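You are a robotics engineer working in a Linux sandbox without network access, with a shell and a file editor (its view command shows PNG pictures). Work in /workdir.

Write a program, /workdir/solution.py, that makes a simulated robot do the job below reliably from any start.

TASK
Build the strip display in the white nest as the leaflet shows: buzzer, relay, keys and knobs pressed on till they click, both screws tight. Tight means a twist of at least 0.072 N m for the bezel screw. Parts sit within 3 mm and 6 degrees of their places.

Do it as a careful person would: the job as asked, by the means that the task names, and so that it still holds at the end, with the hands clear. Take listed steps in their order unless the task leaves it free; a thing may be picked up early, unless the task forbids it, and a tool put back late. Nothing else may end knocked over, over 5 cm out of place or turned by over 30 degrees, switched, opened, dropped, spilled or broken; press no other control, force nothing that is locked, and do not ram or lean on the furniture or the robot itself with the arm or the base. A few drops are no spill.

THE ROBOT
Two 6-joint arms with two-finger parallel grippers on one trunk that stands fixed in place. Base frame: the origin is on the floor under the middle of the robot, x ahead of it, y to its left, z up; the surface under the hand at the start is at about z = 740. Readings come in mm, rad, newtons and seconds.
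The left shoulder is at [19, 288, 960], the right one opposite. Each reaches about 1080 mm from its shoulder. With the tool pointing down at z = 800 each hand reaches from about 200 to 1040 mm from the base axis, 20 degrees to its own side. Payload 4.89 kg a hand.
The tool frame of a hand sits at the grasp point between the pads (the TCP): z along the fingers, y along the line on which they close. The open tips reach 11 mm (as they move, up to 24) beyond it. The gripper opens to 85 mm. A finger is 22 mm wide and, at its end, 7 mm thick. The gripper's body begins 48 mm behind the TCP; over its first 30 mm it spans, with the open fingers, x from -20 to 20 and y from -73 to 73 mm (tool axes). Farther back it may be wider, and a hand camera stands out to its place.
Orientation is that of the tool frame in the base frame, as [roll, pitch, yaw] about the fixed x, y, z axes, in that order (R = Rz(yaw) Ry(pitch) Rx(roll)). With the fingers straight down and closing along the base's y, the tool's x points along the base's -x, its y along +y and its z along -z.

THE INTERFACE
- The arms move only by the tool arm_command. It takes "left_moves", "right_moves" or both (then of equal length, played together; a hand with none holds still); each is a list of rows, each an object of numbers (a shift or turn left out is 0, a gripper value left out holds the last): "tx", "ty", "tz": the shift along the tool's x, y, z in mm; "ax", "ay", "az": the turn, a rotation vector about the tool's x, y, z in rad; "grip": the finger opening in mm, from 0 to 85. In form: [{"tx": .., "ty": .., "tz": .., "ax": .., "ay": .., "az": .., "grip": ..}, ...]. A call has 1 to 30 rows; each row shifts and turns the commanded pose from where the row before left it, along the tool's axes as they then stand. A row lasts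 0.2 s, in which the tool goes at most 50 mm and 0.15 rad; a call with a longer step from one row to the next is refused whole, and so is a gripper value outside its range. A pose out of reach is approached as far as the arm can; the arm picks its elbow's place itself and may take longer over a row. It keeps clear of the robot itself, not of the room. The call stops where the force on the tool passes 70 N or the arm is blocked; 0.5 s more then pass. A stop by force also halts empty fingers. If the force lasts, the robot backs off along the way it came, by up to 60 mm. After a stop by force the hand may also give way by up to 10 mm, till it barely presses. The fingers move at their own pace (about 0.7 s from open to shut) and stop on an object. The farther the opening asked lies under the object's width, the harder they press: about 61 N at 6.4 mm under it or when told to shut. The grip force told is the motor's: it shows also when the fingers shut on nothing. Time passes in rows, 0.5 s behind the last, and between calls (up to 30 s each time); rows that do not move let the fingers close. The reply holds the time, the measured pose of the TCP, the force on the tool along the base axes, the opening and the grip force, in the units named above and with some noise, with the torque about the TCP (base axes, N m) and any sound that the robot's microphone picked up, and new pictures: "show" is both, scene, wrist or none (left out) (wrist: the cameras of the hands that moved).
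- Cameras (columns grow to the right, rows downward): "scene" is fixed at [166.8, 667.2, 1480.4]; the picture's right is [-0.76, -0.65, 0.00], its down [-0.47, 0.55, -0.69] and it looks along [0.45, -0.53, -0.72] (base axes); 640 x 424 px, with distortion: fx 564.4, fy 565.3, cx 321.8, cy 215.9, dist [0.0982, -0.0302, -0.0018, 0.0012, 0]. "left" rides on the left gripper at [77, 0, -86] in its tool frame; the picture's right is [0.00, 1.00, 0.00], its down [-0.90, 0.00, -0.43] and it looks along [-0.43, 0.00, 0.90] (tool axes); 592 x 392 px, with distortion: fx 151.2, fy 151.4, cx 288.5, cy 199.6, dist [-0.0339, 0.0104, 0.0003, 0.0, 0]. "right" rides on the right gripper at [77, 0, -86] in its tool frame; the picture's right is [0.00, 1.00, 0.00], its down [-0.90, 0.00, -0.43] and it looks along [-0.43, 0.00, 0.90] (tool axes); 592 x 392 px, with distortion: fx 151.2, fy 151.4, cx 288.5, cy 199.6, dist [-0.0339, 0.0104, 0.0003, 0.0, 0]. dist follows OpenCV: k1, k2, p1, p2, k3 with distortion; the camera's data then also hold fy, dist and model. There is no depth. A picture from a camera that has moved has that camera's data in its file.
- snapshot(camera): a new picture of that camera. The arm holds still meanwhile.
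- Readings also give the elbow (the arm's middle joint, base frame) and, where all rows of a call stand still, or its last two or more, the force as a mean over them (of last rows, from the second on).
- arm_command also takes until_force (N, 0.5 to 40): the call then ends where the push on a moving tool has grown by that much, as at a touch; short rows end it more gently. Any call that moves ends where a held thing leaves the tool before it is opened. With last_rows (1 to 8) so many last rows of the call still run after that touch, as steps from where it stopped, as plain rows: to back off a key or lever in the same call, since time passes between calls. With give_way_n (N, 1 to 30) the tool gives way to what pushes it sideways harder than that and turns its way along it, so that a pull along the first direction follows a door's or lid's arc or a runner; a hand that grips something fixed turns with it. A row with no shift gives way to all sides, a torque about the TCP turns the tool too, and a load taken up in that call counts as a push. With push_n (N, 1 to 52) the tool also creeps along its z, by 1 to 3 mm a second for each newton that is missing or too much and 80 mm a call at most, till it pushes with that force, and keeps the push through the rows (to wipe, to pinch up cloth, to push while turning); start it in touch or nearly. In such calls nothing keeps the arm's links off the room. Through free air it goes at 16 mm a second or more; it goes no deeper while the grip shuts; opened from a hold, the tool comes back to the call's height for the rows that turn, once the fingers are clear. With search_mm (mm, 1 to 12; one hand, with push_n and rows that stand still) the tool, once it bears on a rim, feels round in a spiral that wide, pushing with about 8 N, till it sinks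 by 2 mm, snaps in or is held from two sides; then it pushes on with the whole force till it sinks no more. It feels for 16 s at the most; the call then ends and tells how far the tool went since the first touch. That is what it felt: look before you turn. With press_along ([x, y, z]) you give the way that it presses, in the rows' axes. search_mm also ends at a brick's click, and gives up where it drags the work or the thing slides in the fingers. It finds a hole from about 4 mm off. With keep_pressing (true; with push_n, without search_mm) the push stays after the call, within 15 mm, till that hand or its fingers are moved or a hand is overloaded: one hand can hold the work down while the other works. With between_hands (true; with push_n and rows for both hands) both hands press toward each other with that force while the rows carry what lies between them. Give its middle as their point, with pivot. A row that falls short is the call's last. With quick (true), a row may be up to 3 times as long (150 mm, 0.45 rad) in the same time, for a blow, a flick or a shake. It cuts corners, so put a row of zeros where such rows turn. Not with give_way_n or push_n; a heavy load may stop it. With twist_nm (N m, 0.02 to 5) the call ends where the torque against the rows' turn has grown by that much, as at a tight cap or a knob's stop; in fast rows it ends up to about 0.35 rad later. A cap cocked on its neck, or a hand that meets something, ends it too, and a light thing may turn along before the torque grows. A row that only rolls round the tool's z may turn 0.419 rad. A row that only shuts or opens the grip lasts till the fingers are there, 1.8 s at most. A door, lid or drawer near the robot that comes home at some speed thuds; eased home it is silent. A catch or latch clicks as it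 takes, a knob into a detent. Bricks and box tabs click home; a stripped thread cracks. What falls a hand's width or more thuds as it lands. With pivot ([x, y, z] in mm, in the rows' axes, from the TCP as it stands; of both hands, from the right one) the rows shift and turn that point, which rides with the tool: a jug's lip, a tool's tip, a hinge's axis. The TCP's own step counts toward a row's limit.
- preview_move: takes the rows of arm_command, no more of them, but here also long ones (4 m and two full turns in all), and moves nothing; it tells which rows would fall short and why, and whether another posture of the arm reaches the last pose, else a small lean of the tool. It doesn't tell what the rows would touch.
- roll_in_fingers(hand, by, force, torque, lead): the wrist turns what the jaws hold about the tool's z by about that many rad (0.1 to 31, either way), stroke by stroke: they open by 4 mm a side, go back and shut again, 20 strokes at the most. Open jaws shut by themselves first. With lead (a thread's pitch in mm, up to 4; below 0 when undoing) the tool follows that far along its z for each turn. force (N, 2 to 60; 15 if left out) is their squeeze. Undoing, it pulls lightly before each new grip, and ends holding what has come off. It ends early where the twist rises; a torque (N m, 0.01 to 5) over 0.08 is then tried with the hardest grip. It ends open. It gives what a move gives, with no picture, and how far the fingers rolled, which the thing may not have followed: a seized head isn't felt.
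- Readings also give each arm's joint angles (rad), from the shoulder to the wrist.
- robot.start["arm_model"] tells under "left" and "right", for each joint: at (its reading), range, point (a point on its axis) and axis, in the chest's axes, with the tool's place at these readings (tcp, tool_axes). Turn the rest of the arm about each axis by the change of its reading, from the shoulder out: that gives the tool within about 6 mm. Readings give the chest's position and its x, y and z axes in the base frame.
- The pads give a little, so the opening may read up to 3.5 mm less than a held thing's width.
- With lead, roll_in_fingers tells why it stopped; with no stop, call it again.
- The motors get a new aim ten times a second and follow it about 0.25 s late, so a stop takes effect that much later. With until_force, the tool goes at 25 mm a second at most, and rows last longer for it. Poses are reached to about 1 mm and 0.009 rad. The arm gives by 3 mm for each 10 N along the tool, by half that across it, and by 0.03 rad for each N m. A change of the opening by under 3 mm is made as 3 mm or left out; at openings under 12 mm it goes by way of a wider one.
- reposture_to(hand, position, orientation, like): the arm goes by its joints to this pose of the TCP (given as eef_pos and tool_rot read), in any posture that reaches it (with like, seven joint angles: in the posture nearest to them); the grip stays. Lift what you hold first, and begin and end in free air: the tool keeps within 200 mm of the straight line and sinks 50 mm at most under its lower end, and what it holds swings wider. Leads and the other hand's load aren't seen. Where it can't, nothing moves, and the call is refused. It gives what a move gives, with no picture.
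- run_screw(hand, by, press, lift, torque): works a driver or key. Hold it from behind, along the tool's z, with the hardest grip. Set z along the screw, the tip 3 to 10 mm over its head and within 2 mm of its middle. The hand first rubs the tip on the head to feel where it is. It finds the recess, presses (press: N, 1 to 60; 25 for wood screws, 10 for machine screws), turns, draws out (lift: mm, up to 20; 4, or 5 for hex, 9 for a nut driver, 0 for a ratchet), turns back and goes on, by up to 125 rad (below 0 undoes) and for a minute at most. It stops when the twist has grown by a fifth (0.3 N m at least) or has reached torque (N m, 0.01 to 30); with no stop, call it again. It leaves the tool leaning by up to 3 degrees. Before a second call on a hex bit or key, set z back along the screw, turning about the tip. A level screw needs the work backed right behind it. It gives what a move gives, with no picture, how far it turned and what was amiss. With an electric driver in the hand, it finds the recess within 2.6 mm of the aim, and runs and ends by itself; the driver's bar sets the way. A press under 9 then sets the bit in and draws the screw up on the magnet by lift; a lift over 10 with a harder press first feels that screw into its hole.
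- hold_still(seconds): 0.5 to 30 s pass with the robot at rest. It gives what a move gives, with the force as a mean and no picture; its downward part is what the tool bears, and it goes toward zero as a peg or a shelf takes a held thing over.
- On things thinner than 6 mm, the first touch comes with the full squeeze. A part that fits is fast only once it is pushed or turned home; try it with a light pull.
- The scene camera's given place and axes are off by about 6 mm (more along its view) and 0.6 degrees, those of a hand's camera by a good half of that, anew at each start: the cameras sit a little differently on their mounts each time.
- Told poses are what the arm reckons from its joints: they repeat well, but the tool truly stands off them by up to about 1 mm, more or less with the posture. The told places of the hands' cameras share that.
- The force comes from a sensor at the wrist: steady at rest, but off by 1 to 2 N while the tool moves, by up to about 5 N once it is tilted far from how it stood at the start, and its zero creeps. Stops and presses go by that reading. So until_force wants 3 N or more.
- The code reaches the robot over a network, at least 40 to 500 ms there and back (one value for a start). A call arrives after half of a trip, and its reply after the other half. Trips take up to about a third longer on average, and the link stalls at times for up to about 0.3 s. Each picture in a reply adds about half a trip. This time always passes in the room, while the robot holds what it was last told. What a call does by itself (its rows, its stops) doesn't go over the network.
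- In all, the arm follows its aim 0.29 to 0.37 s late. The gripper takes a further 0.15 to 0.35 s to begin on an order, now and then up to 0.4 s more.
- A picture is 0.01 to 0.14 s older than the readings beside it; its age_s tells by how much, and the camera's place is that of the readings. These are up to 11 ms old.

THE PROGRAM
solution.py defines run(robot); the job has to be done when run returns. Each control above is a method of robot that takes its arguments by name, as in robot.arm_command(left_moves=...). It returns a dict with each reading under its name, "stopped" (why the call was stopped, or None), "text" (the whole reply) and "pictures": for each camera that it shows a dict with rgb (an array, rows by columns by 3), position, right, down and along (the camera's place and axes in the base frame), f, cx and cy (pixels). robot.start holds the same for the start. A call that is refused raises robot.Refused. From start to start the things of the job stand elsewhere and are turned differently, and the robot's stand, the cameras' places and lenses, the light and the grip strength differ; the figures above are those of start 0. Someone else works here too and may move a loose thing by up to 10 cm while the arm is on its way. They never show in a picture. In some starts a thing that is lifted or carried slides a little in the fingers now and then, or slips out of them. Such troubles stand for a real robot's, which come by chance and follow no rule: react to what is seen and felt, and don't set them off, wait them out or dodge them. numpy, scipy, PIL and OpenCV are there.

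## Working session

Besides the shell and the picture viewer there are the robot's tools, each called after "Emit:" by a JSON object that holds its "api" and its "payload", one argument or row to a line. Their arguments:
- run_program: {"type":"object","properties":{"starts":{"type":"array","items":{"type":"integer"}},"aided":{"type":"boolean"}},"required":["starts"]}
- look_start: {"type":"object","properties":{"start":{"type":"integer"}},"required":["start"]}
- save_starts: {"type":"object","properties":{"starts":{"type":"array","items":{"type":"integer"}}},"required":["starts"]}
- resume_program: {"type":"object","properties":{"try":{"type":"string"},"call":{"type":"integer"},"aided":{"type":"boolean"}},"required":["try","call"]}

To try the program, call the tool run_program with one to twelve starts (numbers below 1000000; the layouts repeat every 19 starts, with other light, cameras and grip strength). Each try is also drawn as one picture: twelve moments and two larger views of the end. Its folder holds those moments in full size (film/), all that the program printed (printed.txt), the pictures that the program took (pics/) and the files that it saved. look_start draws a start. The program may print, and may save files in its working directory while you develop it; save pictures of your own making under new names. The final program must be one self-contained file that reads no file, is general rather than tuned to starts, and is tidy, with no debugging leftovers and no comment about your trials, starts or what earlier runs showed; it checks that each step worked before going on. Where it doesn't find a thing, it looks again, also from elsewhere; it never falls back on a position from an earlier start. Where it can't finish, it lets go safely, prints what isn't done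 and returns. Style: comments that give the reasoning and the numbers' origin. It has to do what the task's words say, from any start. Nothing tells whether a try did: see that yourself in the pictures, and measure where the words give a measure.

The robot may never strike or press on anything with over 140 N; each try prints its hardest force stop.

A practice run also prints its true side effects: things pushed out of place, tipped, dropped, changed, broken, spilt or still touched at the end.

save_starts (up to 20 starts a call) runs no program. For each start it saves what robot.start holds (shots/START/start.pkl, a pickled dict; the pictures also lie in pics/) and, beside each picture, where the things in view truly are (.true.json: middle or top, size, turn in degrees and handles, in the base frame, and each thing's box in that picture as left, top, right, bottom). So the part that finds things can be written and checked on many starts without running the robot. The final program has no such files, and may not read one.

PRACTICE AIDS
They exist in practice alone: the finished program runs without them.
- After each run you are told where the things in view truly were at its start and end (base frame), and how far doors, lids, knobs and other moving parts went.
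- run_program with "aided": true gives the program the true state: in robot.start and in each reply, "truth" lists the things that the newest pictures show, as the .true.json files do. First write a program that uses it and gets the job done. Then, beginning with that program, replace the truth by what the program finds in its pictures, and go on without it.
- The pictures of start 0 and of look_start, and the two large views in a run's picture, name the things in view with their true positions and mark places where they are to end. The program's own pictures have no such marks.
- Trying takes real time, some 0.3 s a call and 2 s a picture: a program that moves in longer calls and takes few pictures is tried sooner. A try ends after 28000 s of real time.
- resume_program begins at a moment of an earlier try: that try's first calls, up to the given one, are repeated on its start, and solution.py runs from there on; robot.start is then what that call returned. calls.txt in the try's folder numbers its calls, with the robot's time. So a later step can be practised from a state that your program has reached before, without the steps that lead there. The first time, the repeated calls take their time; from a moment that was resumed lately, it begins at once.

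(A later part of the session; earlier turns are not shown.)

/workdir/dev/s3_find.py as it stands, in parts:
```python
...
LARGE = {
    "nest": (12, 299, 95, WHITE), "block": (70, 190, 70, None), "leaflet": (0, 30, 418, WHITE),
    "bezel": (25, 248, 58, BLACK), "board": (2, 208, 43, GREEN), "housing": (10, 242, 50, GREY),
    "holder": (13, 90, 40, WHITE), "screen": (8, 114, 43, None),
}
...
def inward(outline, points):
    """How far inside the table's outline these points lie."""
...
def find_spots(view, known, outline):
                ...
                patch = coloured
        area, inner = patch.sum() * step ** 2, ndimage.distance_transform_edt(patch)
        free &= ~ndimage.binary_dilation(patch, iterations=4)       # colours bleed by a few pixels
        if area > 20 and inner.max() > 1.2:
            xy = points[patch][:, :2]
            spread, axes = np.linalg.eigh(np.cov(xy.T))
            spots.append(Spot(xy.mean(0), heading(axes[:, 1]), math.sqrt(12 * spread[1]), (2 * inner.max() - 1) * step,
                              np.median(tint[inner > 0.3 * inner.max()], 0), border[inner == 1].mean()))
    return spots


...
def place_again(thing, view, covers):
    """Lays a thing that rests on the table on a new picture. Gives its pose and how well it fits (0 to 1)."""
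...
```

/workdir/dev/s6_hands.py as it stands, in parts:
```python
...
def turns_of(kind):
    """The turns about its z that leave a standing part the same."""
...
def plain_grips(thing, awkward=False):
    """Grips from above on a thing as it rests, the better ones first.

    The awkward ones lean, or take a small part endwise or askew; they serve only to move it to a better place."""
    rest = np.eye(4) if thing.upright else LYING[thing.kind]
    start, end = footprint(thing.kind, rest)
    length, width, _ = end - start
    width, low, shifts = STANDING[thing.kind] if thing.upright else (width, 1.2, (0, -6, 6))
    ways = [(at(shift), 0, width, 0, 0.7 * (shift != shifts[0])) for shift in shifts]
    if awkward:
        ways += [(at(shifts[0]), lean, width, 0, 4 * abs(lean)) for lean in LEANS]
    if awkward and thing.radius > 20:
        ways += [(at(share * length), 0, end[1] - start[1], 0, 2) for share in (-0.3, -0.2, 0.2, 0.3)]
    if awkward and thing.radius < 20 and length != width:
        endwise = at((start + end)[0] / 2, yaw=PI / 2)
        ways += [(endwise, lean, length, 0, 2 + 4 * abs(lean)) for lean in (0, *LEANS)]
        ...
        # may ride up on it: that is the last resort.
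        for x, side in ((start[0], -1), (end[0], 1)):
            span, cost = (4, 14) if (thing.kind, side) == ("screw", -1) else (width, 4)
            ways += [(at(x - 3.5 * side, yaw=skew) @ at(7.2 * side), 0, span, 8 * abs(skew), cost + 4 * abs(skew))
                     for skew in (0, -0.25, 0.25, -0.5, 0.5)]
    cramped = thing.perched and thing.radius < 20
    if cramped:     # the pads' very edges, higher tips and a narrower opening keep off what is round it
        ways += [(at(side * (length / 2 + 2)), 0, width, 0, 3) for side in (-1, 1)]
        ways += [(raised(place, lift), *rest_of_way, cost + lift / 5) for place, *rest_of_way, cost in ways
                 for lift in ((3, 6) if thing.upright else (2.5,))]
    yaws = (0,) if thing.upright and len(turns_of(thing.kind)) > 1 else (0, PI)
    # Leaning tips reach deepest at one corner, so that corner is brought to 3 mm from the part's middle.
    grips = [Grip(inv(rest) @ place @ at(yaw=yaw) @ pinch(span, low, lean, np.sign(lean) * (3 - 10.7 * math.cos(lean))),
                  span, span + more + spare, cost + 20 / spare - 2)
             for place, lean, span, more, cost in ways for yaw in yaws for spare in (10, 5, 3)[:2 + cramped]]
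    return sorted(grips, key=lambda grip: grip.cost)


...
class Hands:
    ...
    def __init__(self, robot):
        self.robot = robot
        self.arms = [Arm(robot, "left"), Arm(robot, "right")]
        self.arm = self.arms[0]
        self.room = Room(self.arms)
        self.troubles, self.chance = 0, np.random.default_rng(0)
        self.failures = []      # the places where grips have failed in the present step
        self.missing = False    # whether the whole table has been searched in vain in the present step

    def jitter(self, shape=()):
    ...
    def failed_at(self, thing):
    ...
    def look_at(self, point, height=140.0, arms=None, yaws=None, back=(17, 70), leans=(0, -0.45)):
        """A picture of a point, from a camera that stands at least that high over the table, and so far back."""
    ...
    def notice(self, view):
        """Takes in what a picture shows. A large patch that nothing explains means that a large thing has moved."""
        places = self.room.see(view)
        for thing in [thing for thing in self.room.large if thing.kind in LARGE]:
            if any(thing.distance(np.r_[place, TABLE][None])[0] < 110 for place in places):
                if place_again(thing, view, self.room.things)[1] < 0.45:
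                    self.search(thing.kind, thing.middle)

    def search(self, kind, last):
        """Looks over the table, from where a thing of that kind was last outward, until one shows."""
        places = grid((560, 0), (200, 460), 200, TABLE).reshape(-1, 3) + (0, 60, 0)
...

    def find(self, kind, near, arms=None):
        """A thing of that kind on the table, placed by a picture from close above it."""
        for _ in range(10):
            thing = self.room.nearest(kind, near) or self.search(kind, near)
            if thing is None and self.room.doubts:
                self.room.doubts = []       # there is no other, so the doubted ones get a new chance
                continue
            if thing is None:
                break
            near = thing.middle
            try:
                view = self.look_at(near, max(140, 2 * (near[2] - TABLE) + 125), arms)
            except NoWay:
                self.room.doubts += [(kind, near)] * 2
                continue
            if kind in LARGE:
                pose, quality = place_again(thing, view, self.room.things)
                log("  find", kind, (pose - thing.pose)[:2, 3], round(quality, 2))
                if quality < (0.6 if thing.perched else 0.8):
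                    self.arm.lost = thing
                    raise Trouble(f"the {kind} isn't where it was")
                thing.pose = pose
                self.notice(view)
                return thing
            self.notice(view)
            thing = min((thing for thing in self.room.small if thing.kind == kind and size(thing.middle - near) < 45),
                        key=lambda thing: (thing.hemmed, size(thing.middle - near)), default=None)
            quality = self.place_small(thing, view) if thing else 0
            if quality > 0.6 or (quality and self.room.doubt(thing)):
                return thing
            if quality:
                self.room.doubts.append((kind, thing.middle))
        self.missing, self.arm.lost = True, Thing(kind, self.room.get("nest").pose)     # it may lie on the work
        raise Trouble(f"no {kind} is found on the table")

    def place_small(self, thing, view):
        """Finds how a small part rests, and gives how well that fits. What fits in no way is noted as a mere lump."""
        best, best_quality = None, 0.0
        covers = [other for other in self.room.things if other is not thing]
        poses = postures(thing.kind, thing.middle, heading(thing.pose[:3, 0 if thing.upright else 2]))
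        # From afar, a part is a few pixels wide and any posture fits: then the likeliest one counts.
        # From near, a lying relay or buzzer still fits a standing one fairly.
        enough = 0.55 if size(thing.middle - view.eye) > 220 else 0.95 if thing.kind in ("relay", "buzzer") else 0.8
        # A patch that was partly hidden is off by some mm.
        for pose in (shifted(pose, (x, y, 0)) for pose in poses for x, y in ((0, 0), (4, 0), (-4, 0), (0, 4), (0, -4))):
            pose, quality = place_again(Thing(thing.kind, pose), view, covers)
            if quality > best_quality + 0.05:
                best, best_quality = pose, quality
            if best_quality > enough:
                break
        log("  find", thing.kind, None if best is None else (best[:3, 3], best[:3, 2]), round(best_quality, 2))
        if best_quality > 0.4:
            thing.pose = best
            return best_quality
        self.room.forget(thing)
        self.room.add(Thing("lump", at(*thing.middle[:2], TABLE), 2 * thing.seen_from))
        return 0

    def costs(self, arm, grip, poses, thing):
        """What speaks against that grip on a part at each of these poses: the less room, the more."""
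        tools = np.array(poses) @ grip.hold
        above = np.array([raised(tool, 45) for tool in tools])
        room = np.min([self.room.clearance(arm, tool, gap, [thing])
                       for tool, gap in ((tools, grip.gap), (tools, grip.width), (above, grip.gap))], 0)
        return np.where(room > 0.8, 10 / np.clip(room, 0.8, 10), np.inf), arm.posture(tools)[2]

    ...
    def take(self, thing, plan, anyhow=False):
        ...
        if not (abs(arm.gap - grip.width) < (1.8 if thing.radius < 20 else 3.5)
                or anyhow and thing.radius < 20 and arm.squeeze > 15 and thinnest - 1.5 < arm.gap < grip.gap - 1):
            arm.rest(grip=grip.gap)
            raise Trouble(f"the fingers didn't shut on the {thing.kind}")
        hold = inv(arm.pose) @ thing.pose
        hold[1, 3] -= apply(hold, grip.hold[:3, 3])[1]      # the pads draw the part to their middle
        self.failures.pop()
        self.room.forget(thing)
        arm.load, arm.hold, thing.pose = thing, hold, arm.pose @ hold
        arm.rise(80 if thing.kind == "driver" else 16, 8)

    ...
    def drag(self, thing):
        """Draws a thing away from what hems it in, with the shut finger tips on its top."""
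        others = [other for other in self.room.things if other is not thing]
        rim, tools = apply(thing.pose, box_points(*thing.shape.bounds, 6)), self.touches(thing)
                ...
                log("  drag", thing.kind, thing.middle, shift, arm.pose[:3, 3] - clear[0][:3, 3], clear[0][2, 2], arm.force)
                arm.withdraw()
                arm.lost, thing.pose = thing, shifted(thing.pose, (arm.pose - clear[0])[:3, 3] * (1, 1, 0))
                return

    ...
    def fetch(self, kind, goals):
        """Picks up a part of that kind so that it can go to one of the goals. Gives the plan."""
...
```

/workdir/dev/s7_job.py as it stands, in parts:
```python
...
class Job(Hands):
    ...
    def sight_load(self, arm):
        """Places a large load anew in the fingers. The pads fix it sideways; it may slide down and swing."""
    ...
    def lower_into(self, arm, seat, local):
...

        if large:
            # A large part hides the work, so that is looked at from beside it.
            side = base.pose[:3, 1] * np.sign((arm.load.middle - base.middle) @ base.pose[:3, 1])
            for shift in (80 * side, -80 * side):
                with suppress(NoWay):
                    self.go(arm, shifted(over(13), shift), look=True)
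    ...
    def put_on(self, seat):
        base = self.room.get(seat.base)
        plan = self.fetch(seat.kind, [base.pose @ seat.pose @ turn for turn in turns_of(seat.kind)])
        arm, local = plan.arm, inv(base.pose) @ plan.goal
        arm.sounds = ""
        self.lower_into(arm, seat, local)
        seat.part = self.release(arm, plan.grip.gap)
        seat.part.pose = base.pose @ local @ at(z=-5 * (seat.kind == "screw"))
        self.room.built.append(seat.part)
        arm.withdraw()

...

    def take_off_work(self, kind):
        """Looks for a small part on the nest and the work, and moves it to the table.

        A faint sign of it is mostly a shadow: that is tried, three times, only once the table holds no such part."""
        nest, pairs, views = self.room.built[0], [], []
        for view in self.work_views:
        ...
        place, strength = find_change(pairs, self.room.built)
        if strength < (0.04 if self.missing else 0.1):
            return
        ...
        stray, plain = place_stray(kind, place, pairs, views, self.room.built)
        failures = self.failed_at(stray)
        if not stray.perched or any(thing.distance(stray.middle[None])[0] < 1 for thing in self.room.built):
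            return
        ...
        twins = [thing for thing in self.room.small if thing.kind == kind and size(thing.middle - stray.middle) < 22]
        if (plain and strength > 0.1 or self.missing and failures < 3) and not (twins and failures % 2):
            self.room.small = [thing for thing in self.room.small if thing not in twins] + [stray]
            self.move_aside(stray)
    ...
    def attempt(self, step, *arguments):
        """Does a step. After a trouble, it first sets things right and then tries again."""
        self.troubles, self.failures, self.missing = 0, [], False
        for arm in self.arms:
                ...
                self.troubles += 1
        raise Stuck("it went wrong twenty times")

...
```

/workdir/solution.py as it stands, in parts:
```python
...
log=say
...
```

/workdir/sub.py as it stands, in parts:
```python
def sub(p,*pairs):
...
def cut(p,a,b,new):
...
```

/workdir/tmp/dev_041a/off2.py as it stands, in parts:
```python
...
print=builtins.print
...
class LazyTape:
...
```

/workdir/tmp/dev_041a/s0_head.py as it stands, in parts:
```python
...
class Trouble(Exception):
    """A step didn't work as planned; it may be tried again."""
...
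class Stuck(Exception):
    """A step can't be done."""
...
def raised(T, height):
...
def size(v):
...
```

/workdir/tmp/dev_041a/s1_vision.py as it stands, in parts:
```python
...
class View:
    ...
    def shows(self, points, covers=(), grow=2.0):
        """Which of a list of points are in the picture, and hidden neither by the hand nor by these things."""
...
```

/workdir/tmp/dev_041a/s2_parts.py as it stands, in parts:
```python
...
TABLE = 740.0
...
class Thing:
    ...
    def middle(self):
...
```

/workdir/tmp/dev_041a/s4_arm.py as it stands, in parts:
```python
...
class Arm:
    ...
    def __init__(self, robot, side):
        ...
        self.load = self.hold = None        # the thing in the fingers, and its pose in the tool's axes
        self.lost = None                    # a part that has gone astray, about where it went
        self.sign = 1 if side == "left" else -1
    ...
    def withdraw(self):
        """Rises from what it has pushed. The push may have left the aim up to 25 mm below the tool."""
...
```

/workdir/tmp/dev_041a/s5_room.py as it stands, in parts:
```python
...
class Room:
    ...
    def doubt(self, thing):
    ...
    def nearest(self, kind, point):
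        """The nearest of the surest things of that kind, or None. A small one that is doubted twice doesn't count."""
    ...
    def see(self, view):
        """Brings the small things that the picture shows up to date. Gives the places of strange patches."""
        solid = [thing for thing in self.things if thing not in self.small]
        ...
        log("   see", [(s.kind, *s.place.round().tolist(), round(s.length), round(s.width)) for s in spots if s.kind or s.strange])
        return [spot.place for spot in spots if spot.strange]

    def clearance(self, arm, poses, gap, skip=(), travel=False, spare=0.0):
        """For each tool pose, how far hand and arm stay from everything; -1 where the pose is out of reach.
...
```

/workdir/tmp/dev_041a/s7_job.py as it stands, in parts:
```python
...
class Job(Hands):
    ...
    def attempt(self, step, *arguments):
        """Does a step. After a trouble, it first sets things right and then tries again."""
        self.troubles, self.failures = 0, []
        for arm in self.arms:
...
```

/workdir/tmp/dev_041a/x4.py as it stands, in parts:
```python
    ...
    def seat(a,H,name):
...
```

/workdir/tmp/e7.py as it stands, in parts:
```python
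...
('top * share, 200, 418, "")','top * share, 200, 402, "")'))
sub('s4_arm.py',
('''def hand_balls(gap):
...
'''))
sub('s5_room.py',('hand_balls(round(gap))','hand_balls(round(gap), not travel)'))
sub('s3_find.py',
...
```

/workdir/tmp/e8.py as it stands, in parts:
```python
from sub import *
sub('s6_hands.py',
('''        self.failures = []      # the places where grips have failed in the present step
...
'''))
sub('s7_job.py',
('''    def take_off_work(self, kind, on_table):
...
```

```bash
cd /workdir && rm -f tmp/o.png; python3 tmp/pics.py 041_start87:330:150,50,450,280:3 041_start87:372:150,50,450,280:3:r;  grep -a "see" runs/041_start87/log.txt | grep "'screw', 68" | cut -c1-160 | head; for r in 041_start88 041_start89 041_start90 041_start91 041_start92 041_start93 041_start94 038_start77 038_start78 038_start80 038_start81; do echo $r $(grep -a "find screw" runs/$r/log.txt | awk '{print $NF}' | tr '\n' ' '); done
```

```text
#209    see [('spacer', 735.0, 209.0, 11, 11), ('screw', 688.0, 150.0, 18, 2)]
041_start88 0.77 0.75 0.78 0.78
041_start89 0.81 0.85 0.84 0.86
041_start90 0.79 0.81
041_start91 0.8 0.86 0.8 0.8
041_start92 0.83 0.84 0.85 0.84 0.81
041_start93 0.75 0.83
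041_start94 0.73 0.85 0.8 0.78
038_start77 0.8 0.74 0.8
038_start78 0.89 0.88 0.85 0.39 0.83 0.85 0.87 0.83
038_start80 0.84 0.84 0.77 0.83
038_start81 0.79 0.83 0.82 0.78
```

View /workdir/tmp/o.png

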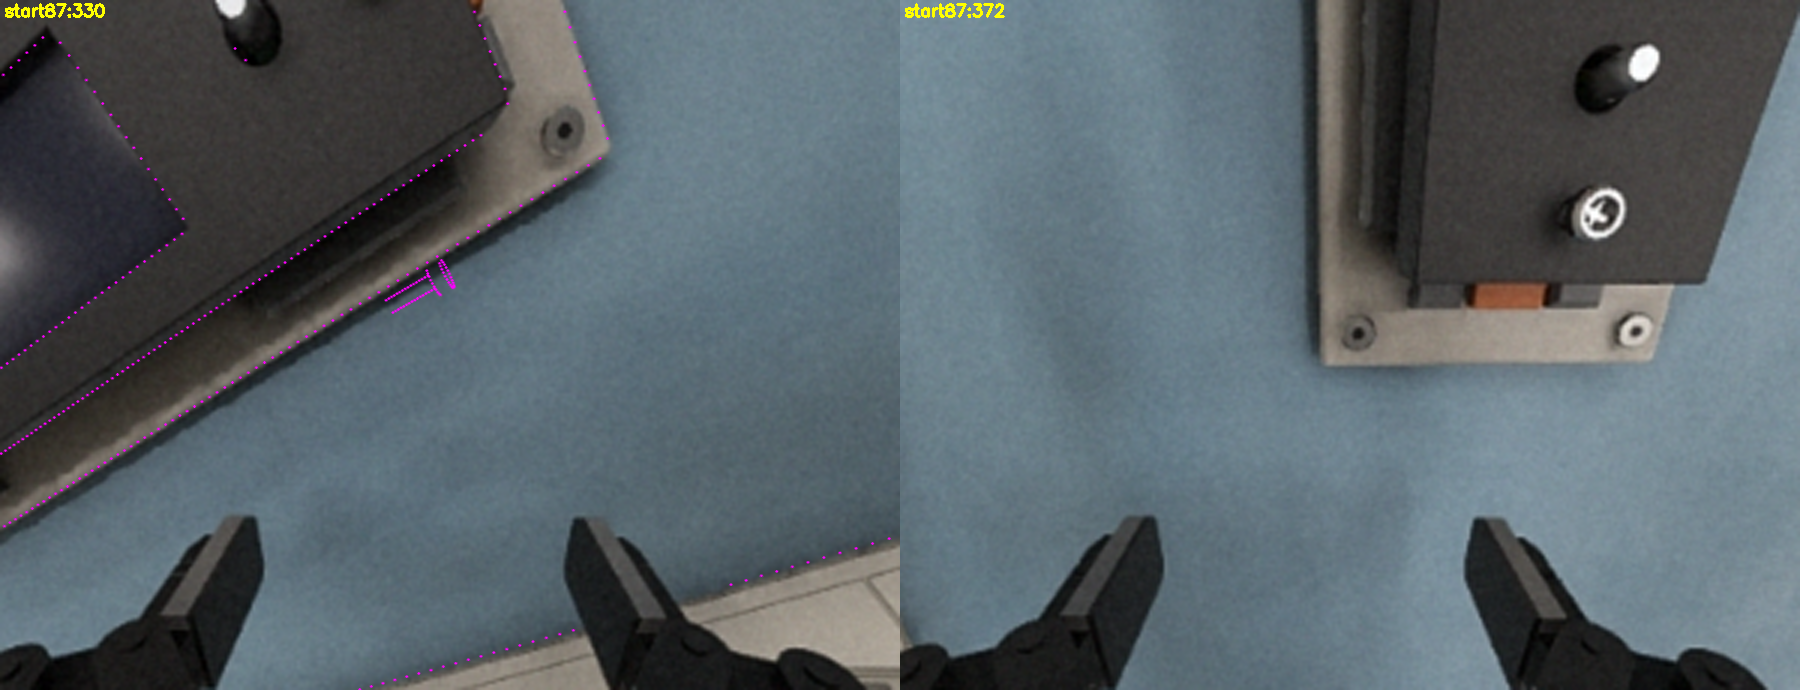

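```bash
cd /workdir && ./lg 041_start90 88 128 150 | grep -v "  see" | head -50;  ./lg 041_start90 196 232 150 | grep -v "  see" | head -40; ./lg 041_start90 530 625 150 | grep -v "  see" | head -50
```

```text
#88 gap 14.1 14 [ 0.1 -0.3 -0.1]
#90 work [-0.31 0.05 0.79] 0.9 0.82 276
#92 at [ 0.37 -0.17 1.4 ] [ 0. -0.1 1.2]
#93 push 10 False [-0.2 -0.9 10. ] 790.1 
#99 push 30 False [-4. 1.4 31.5] 799.8 
#101 push 50 False [-7.3 -1.3 52.2] 798.6 
#102 pressed False 3.3995974576951085 [-0.9 1.3 5.4]
#105 work [ 0.68 -0.31 0.84] -0.5 0.88 660
#105 inspect buzzer [-0.82 -3.92 2.29] [-0.52 -0.61 -0.01] 0.3 145
#107 work [ 0.66 -0.6 0.46] -0.9 0.87 660
#107 inspect buzzer [-0.9 -3.89 2.42] [-0.6 -0.76 -0.03] 0.34 144
#107 Again, since the buzzer doesn't sit as it should.
#110 stray [588.94 -5.69 765.7 ] 0.4966011110744268
#112 placed [587.5 -5.77 769.85] [ 0.02 -0.54 0.84] 0.25
#112 plan buzzer ('left', 1.9, (5.6))
#113 take buzzer [0. 0.] 1
#116 gap 7.2 14 [ 0.1 -0.2 2.3]
#117 Again, since the fingers didn't shut on the buzzer.
#120 stray [590.93 -0.69 765.7 ] 0.4972039330061607
#122 placed [589.51 -0.47 770.07] [ 0.45 -0.14 0.88] 0.26
#122 plan buzzer ('left', 1.9, (6.8))
#123 take buzzer [0. 0.] 1
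#126 gap 6.9 14 [-1. 0.3 6.2]
#127 Again, since the fingers didn't shut on the buzzer.
#198 drag buzzer [617.17 -33.92 760.21] [28.98 -7.76 0. ] [29.38 -8.1 -3.92] -0.9999999999999999 [0.3 0.1 0.1]
#199 Again, since the buzzer couldn't be gripped where it was.
#202 stray [626.98 -42.65 758. ] 0.4918310209064139
#204 placed [626.91 -43.25 757.6 ] [-0.54 0.84 -0.1 ] 0.18
#204 plan buzzer ('left', 3.0, (17.0))
#205 take buzzer [0. 0.] 1
#208 gap 14.1 10.0 [ 0.9 0.5 -0.1]
#211 down buzzer [ 0.39 -0.16 -0.97] [ 0.5 -0.6 0.8]
#213 find buzzer (([680.06, -59.76, 740. ]), ([-0., -0., 1.])) 1.0
#213 top buzzer -0.15
#213 plan buzzer ('right', 0.0, (8.5))
#215 find buzzer (([680.5 , -59.53, 740. ]), ([-0., 0., 1.])) 0.9
#215 top buzzer -0.13
#215 plan buzzer ('right', 0.7, (9.1))
#216 take buzzer [-0.35 -0.11] 0.94
#219 gap 14.1 14 [ 0.6 0. -0.8]
#221 work [-0.43 -0.95 0.47] -9.8 0.95 322
#223 at [0.16 0.24 1.23] [ 0.6 -0.6 4. ]
#224 push 25 True [-1.2 0.6 23.8] 789.2 
#229 work [ 0.21 -1.12 0.56] -3.6 0.92 664
#229 inspect buzzer [ 0.21 -0.13 -0.78] [ 0.19 2.52 -0.01] 0.8 104
#229 check 0.91
#229 STEP the relay at -28, 0 mm from the strip's middle 673.8
#230 find relay (([433.35, 67.65, 740. ]), ([-0., 0., 1.])) 1.0
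#230 top relay 0.01
#230 plan relay ('right', 0.0, (5.9))
#231 take relay [0.08 0.34] 1.0
#531 take knob [ 0.29 -0.87] 0.89
#534 gap 22.8 22.6 [ 0.4 -1.4 0.4]
#536 Again, since the knob has left the fingers.
#540 stray [591.05 -98.69 792. ] 0.06249668152771681
#541 find knob (([ 650.45, -240.47, 751.3 ]), ([0.95, 0.31, 0. ])) 0.92
#542 bore -0.07 171.9008448244207 True
#542 plan knob ('right', 2.0, (4.9))
#543 take knob [0. 0.] 0.0
#543 Again, since the knob isn't where it was.
#544 find knob (([ 665.94, -247.29, 751.3 ]), ([-0.88, 0.48, -0. ])) 0.79
#544 plan knob ('right', 1.4, (4.5))
#545 take knob [0.21 3. ] 0.67
#545 Again, since no clear way is found.
#591 find knob (([ 656.01, -251.26, 751.3 ]), ([ 0.99, 0.14, -0. ])) 0.35
#592 find knob (([ 659.96, -247.93, 751.3 ]), ([-0.31, 0.95, -0. ])) 0.88
#592 plan knob ('left', 0.7, (7.1))
#594 take knob [ 0.17 -0.34] 0.86
#597 gap 22.5 22.6 [ 1.4 -0.5 0.7]
#600 down knob [0.16 0.09 0.2 ] [ 0.8 -1.6 0.7]
#602 find knob (([ 395. , -160.95, 751.3 ]), ([ 1. , -0.04, -0. ])) 0.82
#603 bore -0.09 96.69038290611684 True
#604 bore -0.24 97.29875209029865 True
#604 plan knob None
#604 plan knob ('left', 0.0, (5.6))
#605 take knob [-0.63 -1.5 ] 0.59
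#608 gap 15.3 22.6 [ 1.3 -1.9 0.5]
#609 Again, since the fingers didn't shut on the knob.
#610 find knob (([ 403.33, -166.67, 751.3 ]), ([-0.12, 0.99, -0. ])) 0.81
#610 plan knob ('left', 0.7, (7.0))
#611 take knob [-1.64 -1.39] 0.61
#614 gap 24.3 22.6 [ 0.9 -0.8 0.7]
#617 down knob [ 0.56 -0.42 -0.4 ] [ 1.1 -1. 0.8]
#619 find knob (([ 482.28, -127.28, 751.3 ]), ([-0.01, 1. , 0. ])) 0.73
#620 bore -0.04 97.1641232851074 True
#621 bore 1.19 97.3877651680607 True
#621 plan knob ('left', 0.0, (6.8))
#622 take knob [-2.03 -0.24] 0.74
#625 table -0.446733940640911 True [ 2.4 -1.5 3.3]
```

```bash
cd /workdir && python3 tc.py 041_start90 86 98 420 | cut -c1-520; rm -f tmp/o.png; python3 tmp/pics.py 041_start90:85:220,150,380,290:4 041_start90:90:220,150,380,290:4 041_start90:104:200,60,400,220:3
```

```text
86 261s l  1   [496.2, 17.5, 784.1] gap 24.0 0.0 F [1.0, -0.8, 0.3] 
87 263s l  8  {'until_force': 6} [496.4, 17.2, 766.5] gap 24.0 0.0 F [0.1, -0.4, 0.2] 
88 265s l  1 [7.0]  [496.4, 17.1, 766.5] gap 14.1 28.9 F [0.1, -0.3, -0.1] 
89 266s l  2   [496.0, 17.3, 782.8] gap 14.1 28.8 F [0.7, 0.6, -0.6] 
90 271s l  19   [582.5, 1.4, 807.6] gap 9.3 13.2 F [0.3, 0.6, 0.4] 
91 272s l  2   [583.7, 1.9, 801.8] gap 9.3 13.2 F [-0.1, 0.0, 0.4] 
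92 276s l  12  {'until_force': 6} [583.7, 1.9, 790.6] gap 9.3 13.9 F [0.0, -0.1, 1.2] stopped in row 12 (left hand): the force on the tool changed by as much as was asked; the commanded pose now lies on the row's line, as far along as the tool got
93 278s l  5  {'push_n': 10.425} [583.8, 2.2, 790.3] gap 9.3 13.5 F [-0.2, -0.9, 10.0] 
94 279s l  5  {'until_force': 5} [584.0, 2.3, 790.7] gap 8.7 12.0 F [0.6, 0.0, 0.1] stopped in row 2 (left hand): the force on the tool changed by as much as was asked; the commanded pose now lies on the row's line, as far along as the tool got
95 280s l  1 [24.0]  [584.0, 2.2, 790.7] gap 23.7 0.0 F [0.3, 0.6, -0.2] 
96 282s l  6  {'until_force': 30} [584.1, 2.0, 820.8] gap 23.7 0.0 F [1.1, -0.1, -0.7] 
97 285s l  8 [0.0]  [583.9, 3.1, 805.8] gap 0.0 38.3 F [0.4, -0.3, 0.7] 
98 287s l  10  {'until_force': 6.0} [583.5, 2.9, 801.2] gap 0.0 38.5 F [0.1, 0.1, 1.3] stopped in row 9 (left hand): the force on the tool changed by as much as was asked; the commanded pose now lies on the row's line, as far along as the tool got
```

View /workdir/tmp/o.png

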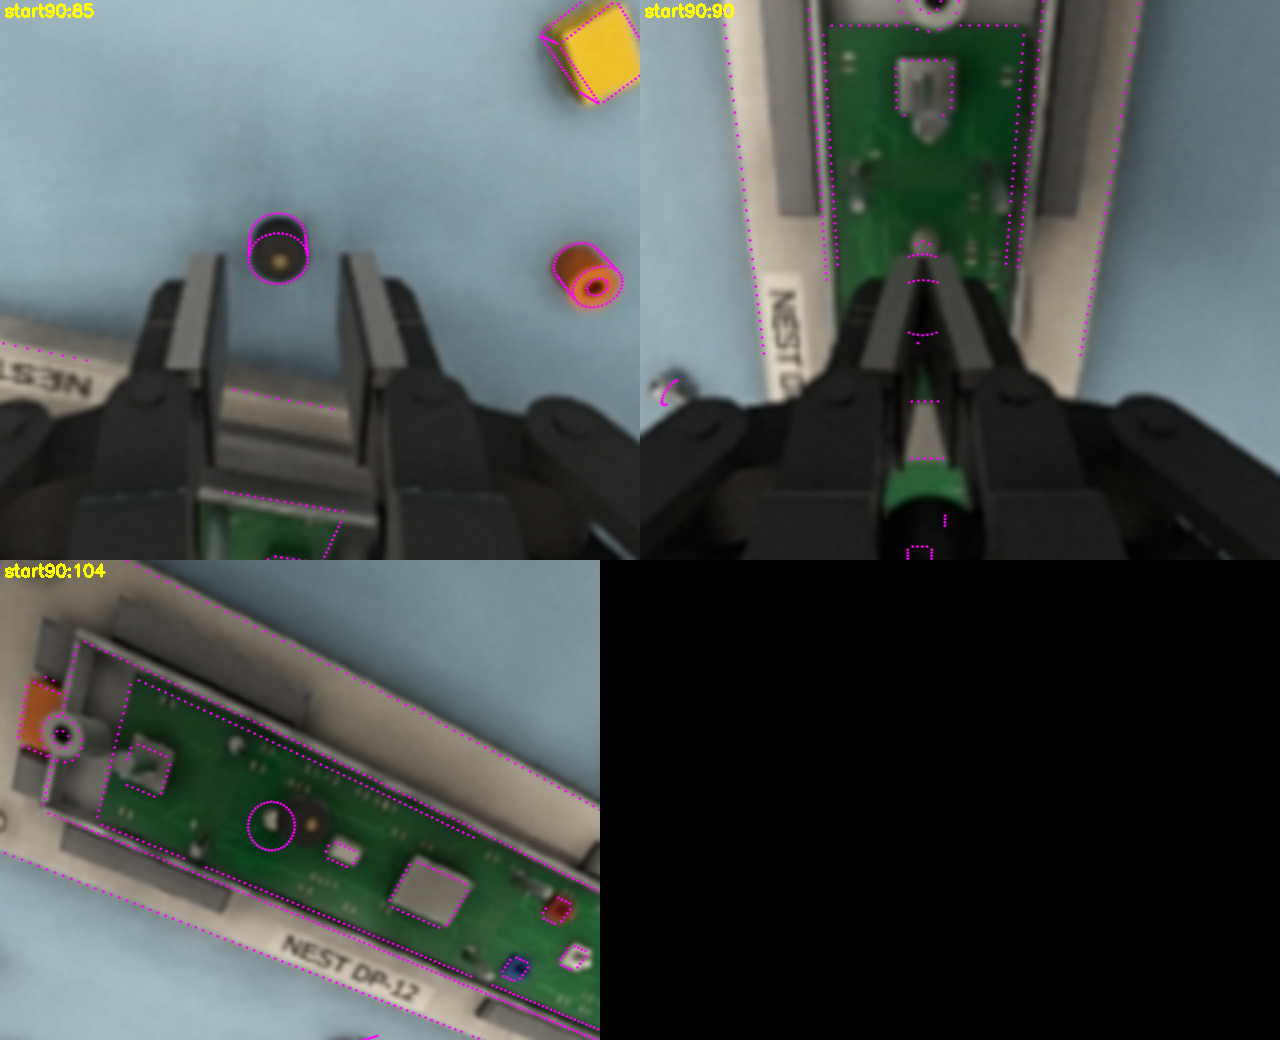

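```bash
cd /workdir && rm -f tmp/o.png; python3 tmp/pics.py 041_start90:111:230,70,370,190:4:r 041_start90:112:230,70,370,190:4:r 041_start90:113:220,150,380,270:4 041_start90:123:220,150,380,270:4 041_start90:121:230,70,370,190:4:r;  python3 tc.py 041_start90 113 117 200 | cut -c1-200; sed -n '/^class Thing/,/^def /p' dev/s2_parts.py
```

```text
113 326s l  14 [24.0]  [587.7, -16.6, 815.7] gap 23.7 0.1 F [-0.2, 1.4, -0.1] 
114 327s l  1   [587.5, -16.6, 813.6] gap 23.7 0.0 F [-0.5, 0.8, 0.7] 
115 330s l  8  {'until_force': 6} [587.5, -16.4, 795.2] gap 23.7 0.2 F [-0.4, 0.8, 0.4] 
116 331s l  1 [7.0]  [587.3, -16.7, 795.8] gap 7.2 0.2 F [0.1, -0.2, 2.3] 
117 332s l  1 [24.0]  [587.5, -16.8, 794.8] gap 24.0 0.1 F [-0.7, 1.3, 0.9] 
class Thing:
    """A thing of a known kind, at its pose in the base frame."""

    def __init__(self, kind, pose, seen_from=0.0, hemmed=False):
        self.kind, self.pose, self.shape = kind, pose, SHAPES[kind]
        self.seen_from = seen_from      # how far away the camera was that placed it
        self.hemmed = hemmed            # it borders on another thing, and may be a mere strip of shadow

    @property
    def upright(self):
        return self.pose[2, 2] > 0.7

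    @property
    def middle(self):
        return apply(self.pose, np.mean(self.shape.bounds, 0))

    @property
    def radius(self):
        return size(self.shape.bounds[1] - self.shape.bounds[0]) / 2

    @property
    def perched(self):
        """Whether it rests on something, and not flat on the table."""
        return self.middle[2] > TABLE + 14 if self.radius < 20 else abs(self.pose[2, 3] - TABLE) > 1e-3

    @property
    def corners(self):
        return apply(self.pose, box_points(*self.shape.bounds, 1000))

    def distance(self, points):
        return self.shape.distance(apply(inv(self.pose), points))


def align(things, views, covers, sigma, reaches=(4, 2.5, 1.5, 1.5), axes=None):
```

View /workdir/tmp/o.png

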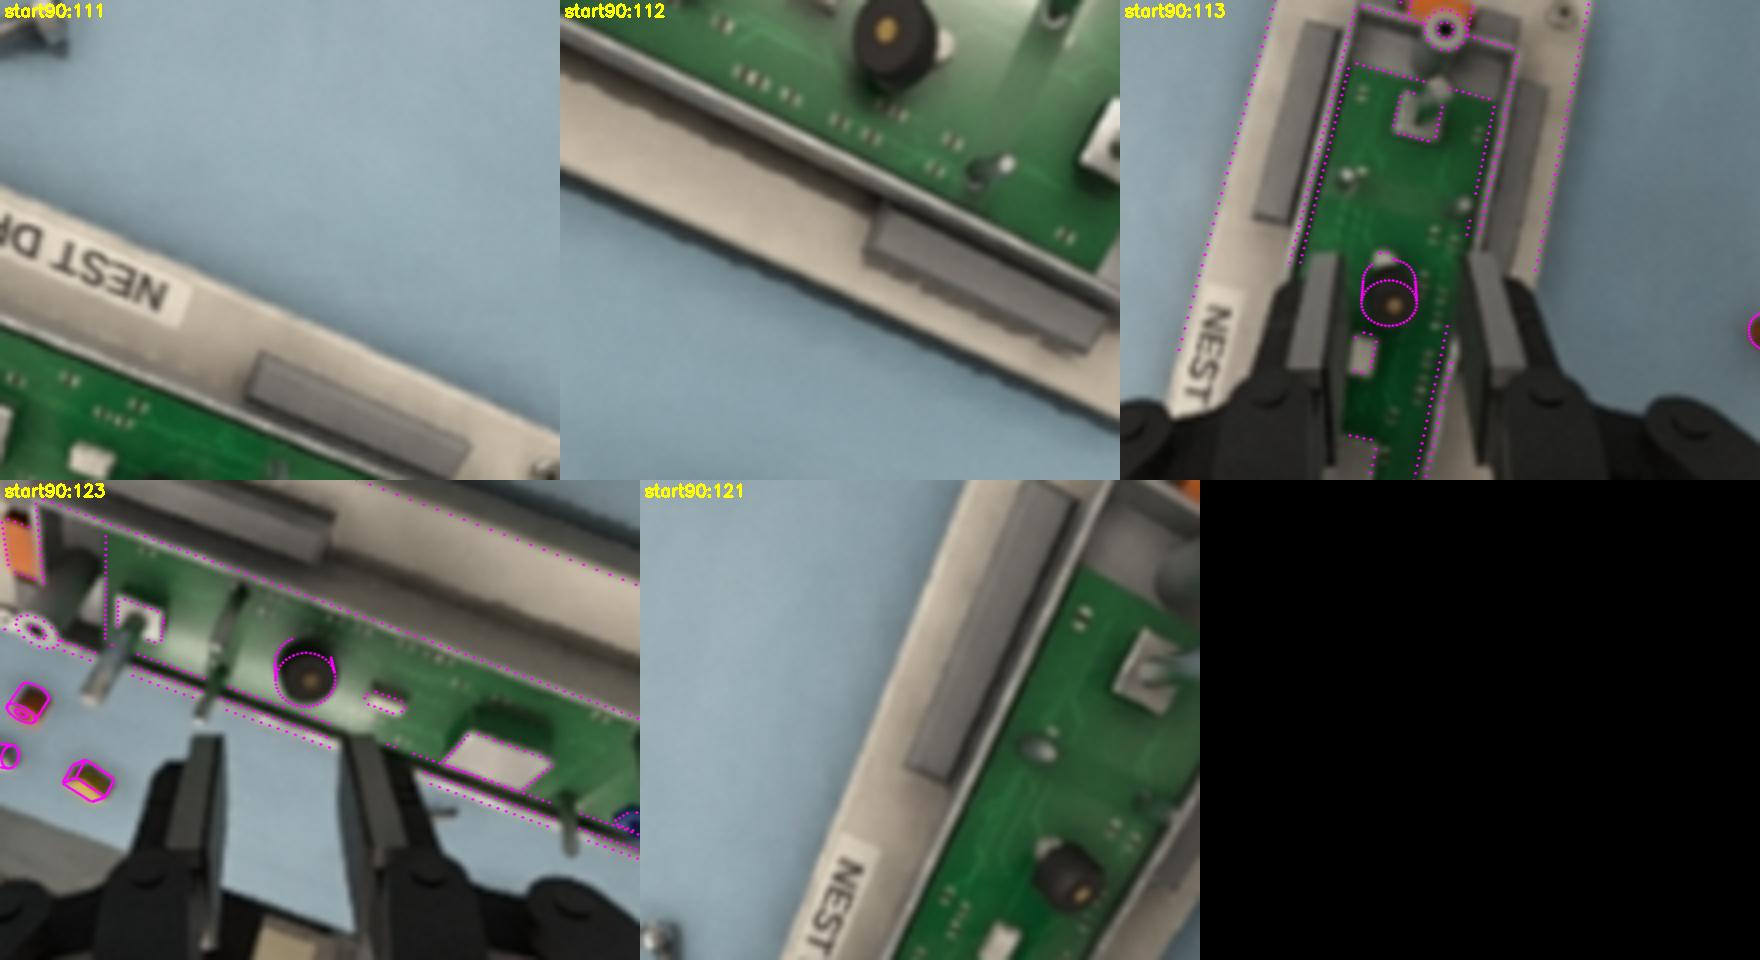

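```bash
cd /workdir && sed -n 1,60p dev/s0_head.py && cat > tmp/e9.py <<'EOF'
from sub import *
sub('s6_hands.py',
('''        self.missing = False    # whether the whole table has been searched in vain in the present step
''',''),
('''        ways += [(raised(place, lift), *rest_of_way, cost + lift / 5) for place, *rest_of_way, cost in ways
                 for lift in ((3, 6) if thing.upright else (2.5,))]
''','''        ways += [(raised(place, lift), *rest_of_way, cost + lift) for place, *rest_of_way, cost in ways
                 for lift in ((3, 6) if thing.upright else (2.5,)) if low + lift + 4 <= height]
'''),
('''    length, width, _ = end - start
''','''    length, width, height = end - start
'''),
('''        room = np.min([self.room.clearance(arm, tool, gap, [thing])
                       for tool, gap in ((tools, grip.gap), (tools, grip.width), (above, grip.gap))], 0)
''','''        shut = max(0, grip.width - 5 * (thing.perched and thing.radius < 20))       # a miss shall not grip the work
        room = np.min([self.room.clearance(arm, tool, gap, [thing])
                       for tool, gap in ((tools, grip.gap), (tools, shut), (above, grip.gap))], 0)
'''),
('''        arm.load, arm.hold, thing.pose = thing, hold, arm.pose @ hold
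''','''        arm.load, arm.hold, arm.span, thing.pose = thing, hold, arm.gap, arm.pose @ hold
'''))
cut('s6_hands.py','    def find(self, kind, near, arms=None):','    def place_small(self','''    def find(self, kind, near, arms=None):
        """A thing of that kind on the table, placed by a picture from close above it."""
        searches = 0
        for _ in range(12):
            thing = self.room.nearest(kind, near)
            if thing is None and searches < 2:
                thing, searches = self.search(kind, near), searches + 1
                self.room.doubts = []       # next to what that has found, the doubted ones get a new chance
                thing = thing or self.room.nearest(kind, near)
            if thing is None:
                break
            near = thing.middle
            try:
                view = self.look_at(near, max(140, 2 * (near[2] - TABLE) + 125), arms)
            except NoWay:
                self.room.doubts += [(kind, near)] * 2
                continue
            thing = self.place_large(thing, view) if kind in LARGE else self.pick_out(kind, near, view)
            if thing:
                return thing
        raise Missing(f"no {kind} is found on the table")

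    def place_large(self, thing, view):
        pose, quality = place_again(thing, view, self.room.things)
        log("  find", thing.kind, (pose - thing.pose)[:2, 3], round(quality, 2))
        if quality < (0.6 if thing.perched else 0.8):
            self.arm.lost = thing
            raise Trouble(f"the {thing.kind} isn't where it was")
        thing.pose = pose
        self.notice(view)
        return thing

    def pick_out(self, kind, near, view):
        """The small part of that kind which a close picture shows near that place, or None.

        One that fits poorly is taken only at the second look, after the others have had their turn."""
        spots = self.notice(view)
        thing = min((thing for thing in self.room.small if thing.kind == kind and size(thing.middle - near) < 45),
                    key=lambda thing: (thing.hemmed, size(thing.middle - near)), default=None)
        if thing is None:
            return None
        if self.troubles < 5 and not any(size(spot.place - thing.middle[:2]) < 14 for spot in spots):
            self.room.doubts += [(kind, thing.middle)] * 2      # from afar, a strip of shadow passes for a part
            return None
        quality = self.place_small(thing, view)
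        if quality > 0.62:
            return thing
        if not quality or not self.room.doubt(thing):
            self.room.doubts.append((kind, thing.middle))
            return None
        if kind == "screw" and not self.failed_at(thing) and inward(self.room.outline, thing.middle) > 20:
            self.failures.append(thing.middle)
            self.drag(thing)        # a fallen one may stand on its head
            raise Trouble("a screw didn't lie flat and free")
        return thing

''')
sub('s6_hands.py',
('''        """Takes in what a picture shows. A large patch that nothing explains means that a large thing has moved."""
        places = self.room.see(view)
''','''        """Takes in what a picture shows, and gives its patches. A large one means that a large thing has moved."""
        spots = self.room.see(view)
        places = [spot.place for spot in spots if spot.strange]
'''),
('''                    self.search(thing.kind, thing.middle)

''','''                    self.search(thing.kind, thing.middle)
        return spots

'''),
('''                arm.withdraw()
                arm.lost, thing.pose''','''                arm.withdraw()
                self.room.doubts = [doubt for doubt in self.room.doubts if size(doubt[1] - thing.middle) > 40]
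                arm.lost, thing.pose'''))
sub('s5_room.py',
('Gives the places of strange patches."""','Gives its patches."""'),
('        return [spot.place for spot in spots if spot.strange]\n','        return spots\n'))
sub('s4_arm.py',
('''        self.lost = None   ''','''        self.span = 0.0                     # the opening as the fingers shut on it
        self.lost = None   '''))
sub('s7_job.py',
('''    def take_off_work(self, kind):
        """Looks for a small part on the nest and the work, and moves it to the table.

        A faint sign of it is mostly a shadow: that is tried, three times, only once the table holds no such part."""
''','''    def take_off_work(self, kind, faint=False):
        """Looks for a small part on the nest and the work, and moves it to the table.

        faint: a faint sign of it will do, though that is mostly a shadow."""
'''),
('(0.04 if self.missing else 0.1)','(0.04 if faint else 0.1)'),
('''        failures = self.failed_at(stray)
''',''),
('''        if (plain and strength > 0.1 or self.missing and failures < 3) and not (twins and failures % 2):
''','''        if (plain or faint) and not (twins and self.failed_at(stray) % 2):
'''),
('self.troubles, self.failures, self.missing = 0, [], False','self.troubles, self.failures = 0, []'),
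('''        plan = self.fetch(seat.kind, [base.pose @ seat.pose @ turn for turn in turns_of(seat.kind)])
''','''        try:
            plan = self.fetch(seat.kind, [base.pose @ seat.pose @ turn for turn in turns_of(seat.kind)])
        except Missing:
            self.troubles += 5      # searching the whole table is worth few repeats
            if seat.kind not in LARGE:
                self.take_off_work(seat.kind, faint=True)
            raise
'''),
('''            if large:
                self.sight_load(arm)
            if not self.sight_work''','''            if large:
                self.sight_load(arm)
            elif abs(arm.gap - arm.span) > 1.5:
                raise Trouble(f"the {seat.kind} has slid to the pads' edge")
            if not self.sight_work'''),
('raise Stuck("it went wrong twenty times")','raise Stuck("it went wrong too often")'))
EOF
PYTHONPATH=. python3 tmp/e9.py; grep -n "room.see(" dev/s*.py
```

```text
"""Builds the strip display in the white nest, in the leaflet's order.

The hand cameras find every thing on the blue table, by its colour against the table's and then by laying
its edges on the pictures. Each move is checked against a model of the room. Each part is looked at twice
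before it is gripped, and checked by depth, sound and picture once it is put on. Units: mm, rad, N."""

import math
from contextlib import suppress
from dataclasses import dataclass
from functools import cache, cached_property, partial
from itertools import islice, product

import cv2
import numpy as np
from scipy import ndimage, optimize
from scipy.spatial.transform import Rotation

PI = math.pi


class Trouble(Exception):
    """A step didn't work as planned; it may be tried again."""


class NoWay(Trouble):
    """An arm can't get to a pose; nothing has moved."""


class Stuck(Exception):
    """A step can't be done."""


# ----------------------------------------------------------------------------------------------
# Rigid motions (4 x 4)
# ----------------------------------------------------------------------------------------------

def frame(shift=(0, 0, 0), turn=(0, 0, 0)):
    """The motion with that shift and that rotation vector."""
    T = np.eye(4)
    T[:3, :3] = cv2.Rodrigues(np.array(turn, float))[0]
    T[:3, 3] = shift
    return T


def at(x=0.0, y=0.0, z=0.0, yaw=0.0):
    return frame((x, y, z), (0, 0, yaw))


def pitched(angle):
    return frame(turn=(0, angle, 0))


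def inv(T):
    out = np.eye(4)
    out[:3, :3] = T[:3, :3].T
    out[:3, 3] = -T[:3, :3].T @ T[:3, 3]
    return out


def apply(T, points):
dev/s6_hands.py:169:        spots = self.room.see(view)
dev/s7_job.py:77:            room.see(view)
```

```bash
cd /workdir && PYTHONPATH=. python3 - <<'EOF'
from sub import *
sub('s0_head.py',('''class Stuck(Exception):''','''class Missing(Trouble):
    """The table holds no part of the kind sought."""


class Stuck(Exception):'''))
EOF
cat > tmp/gaps.py <<'EOF'
import sys; sys.path.insert(0,'/workdir/dev')
exec(open('/workdir/dev/off2.py').read())
import re
for run in sorted(glob.glob('/workdir/runs/041_*')):
    name=os.path.basename(run); T=LazyTape(name); L=open(run+'/log.txt',errors='ignore').read().split('\n'); out=[]; g=None
    for l in L:
        m=re.match(r'#(\d+) +take (\w+( key)?)',l)
        if m: kind=m[2]
        m=re.match(r'#(\d+) +gap ([\d.]+)',l)
        if m: g=float(m[2]); n0=int(m[1])
        m=re.match(r'#(\d+) +at ',l)
        if m and g:
            r=T[int(m[1])-2][2]; d=min((r['left_finger_gap']-g,r['right_finger_gap']-g),key=abs); g=None
            if abs(d)>0.25: out.append(f'{kind}@{m[1]}:{d:.1f}')
    print(name,out)
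EOF
python3 tmp/gaps.py; ./lg 041_start89 290 298 150 | grep -v "  see"; python3 tc.py 041_start89 294 297 300 | cut -c1-300
```

```text
041_start87 []
041_start88 []
041_start89 []
041_start90 ['buzzer@92:-4.8', 'bezel@420:-0.6']
041_start91 []
041_start92 ['housing@42:-0.3', 'relay@84:-0.3']
041_start93 []
041_start94 []
#291 at [-0.07 -0.03 0.1 ] [-0.3 0.9 3.3]
#295 work [-0.52 0.12 -0.03] 0.9 0.87 558
#295 inspect spacer [-0.1 -0.38 0.64] [ 0.01 -0.21 0.01] 0.9 88
#295 check 0.9
#295 STEP the screen at -19, 0 mm from the strip's middle 812.0
#296 Again, since the arm fell short of its aim.
#298 find screen [-0.31 0.69] 0.99
#298 plan screen None
#298 plan screen ('right', 1.4, (3.9))
294 810s l  12 [85.0]  [489.8, -33.8, 832.2] gap 85.3 0.0 F [0.0, 0.4, 0.8] 
295 812s l  4   [490.0, 76.2, 832.3] gap 85.3 0.2 F [0.0, 0.6, 0.6] 
296 819s l  24   [283.0, -359.3, 838.2] gap 85.3 0.1 F [0.9, 0.7, 1.7] left hand out of reach, approached as far as the arm can: row 23 (row 23: the arm would meet the other arm; short by 12.0 mm and 0.07 rad)
297 825s l  25   [334.8, 699.9, 1100.9] gap 85.3 0.1 F [-0.1, 0.1, 1.1] 
```

```bash
cd /workdir && cat dev/xinj.py; cat tmp/inj.txt; cat tmp/inj.py | head -30; cp -r dev tmp/dev_042
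```

```text
# dev only: opens the fingers at a random moment of some carries
import random
_w=open('/workdir/tmp/inj.txt').read().split()
INJ=dict(p=float(_w[0]),most=int(_w[1]),kinds=_w[2:],count={},ok=True)
_follow=Arm.follow
def _inj(self,poses,grip=None,grip_row=0,look=False,**o):
    poses=list(poses)
    if self.load and not o and grip is None and size((poses[-1]-self.aim)[:2,3])>60 and self.load.kind.split()[-1] in INJ['kinds'] and INJ['count'].get(self.load.kind,0)<INJ['most'] and INJ['ok'] and random.random()<INJ['p']:
        moving=[i for i in range(1,len(poses)) if size((poses[i]-poses[i-1])[:2,3])>1]
        if moving:
            k=random.choice(moving[len(moving)//2:]+moving[-2:])-1; k=max(k,0)
            INJ['count'][self.load.kind]=INJ['count'].get(self.load.kind,0)+1
            start=self.pose[:3,3]; lost=self.load; hold=self.hold; self.load=None
            _follow(self,(poses+poses[-1:]*4)[:k+5],self.gap+8,k)
            lost.pose=self.pose@hold; back=start-self.pose[:3,3]; lost.pose=shifted(lost.pose,unit(back)*min(size(back),50)); self.lost=lost
            log('INJECT',lost.kind,lost.middle)
            raise Trouble('the %s was dropped on purpose'%lost.kind)
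    return _follow(self,poses,grip,grip_row,look,**o)
Arm.follow=_inj
_attempt=Job.attempt
def _att(self,step,*a):
    try: return _attempt(self,step,*a)
    except Stuck as e:
        if a and isinstance(a[0],Seat) and a[0].kind not in ('housing','board','bezel','screw'):
            print('SKIP',a[0].kind,e)
            for arm in self.arms: arm.lost=None
            self.work_views=self.look_over_work()
        else: raise
Job.attempt=_att
_print=print
def print(*a):
    if str(a[0]).startswith(('Again','A screw')): say(*a)
    else: _print(*a)
0.7 2 buzzer relay key spacer screw knob board screen
"inj.py GLOB: outcome of each injected drop"
import sys,glob,re
tot=0
for d in sorted(glob.glob('/workdir/runs/'+sys.argv[1])):
    cur=None; out=[]
    for l in open(d+'/log.txt'):
        n,_,t=l.strip().partition(' ')
        if t.startswith('INJECT') or 'has left the fingers' in t:
            if cur: out.append(cur)
            cur=[n+' '+(t[7:].split(' [')[0] if t.startswith('INJ') else 'REAL '+t[17:-22])]; tot+=1
        elif t.startswith('STEP'):
            if cur: out.append(cur)
            cur=None
        elif 'on purpose' in t: pass
        elif t.startswith(('Again','SKIP','Stopped','drag','stray')) or t.strip().startswith(('drag',)):
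            s=n+' '+t.replace('Again, since ','').strip()[:46]
            if cur is None: cur=['(none)']
            if len(cur)>1 and cur[-1].split(' ',1)[1].rstrip('+')==s.split(' ',1)[1]: cur[-1]+='+'
            else: cur.append(s)
    if cur: out.append(cur)
    print(d.split('/')[-1],'clean:',[c[0].split(' ',1)[1] for c in out if len(c)==1])
    for c in out:
        if len(c)>1: print('    ',' | '.join(c)[:420])
print(tot,'drops')
```

```bash
cd /workdir && echo "0.3 1 buzzer relay key spacer screw knob board screen housing bezel" > tmp/inj.txt && ./mk2.sh xinj.py && python3 -c "import ast;ast.parse(open('solution.py').read())"
```

```text
(no output)
```

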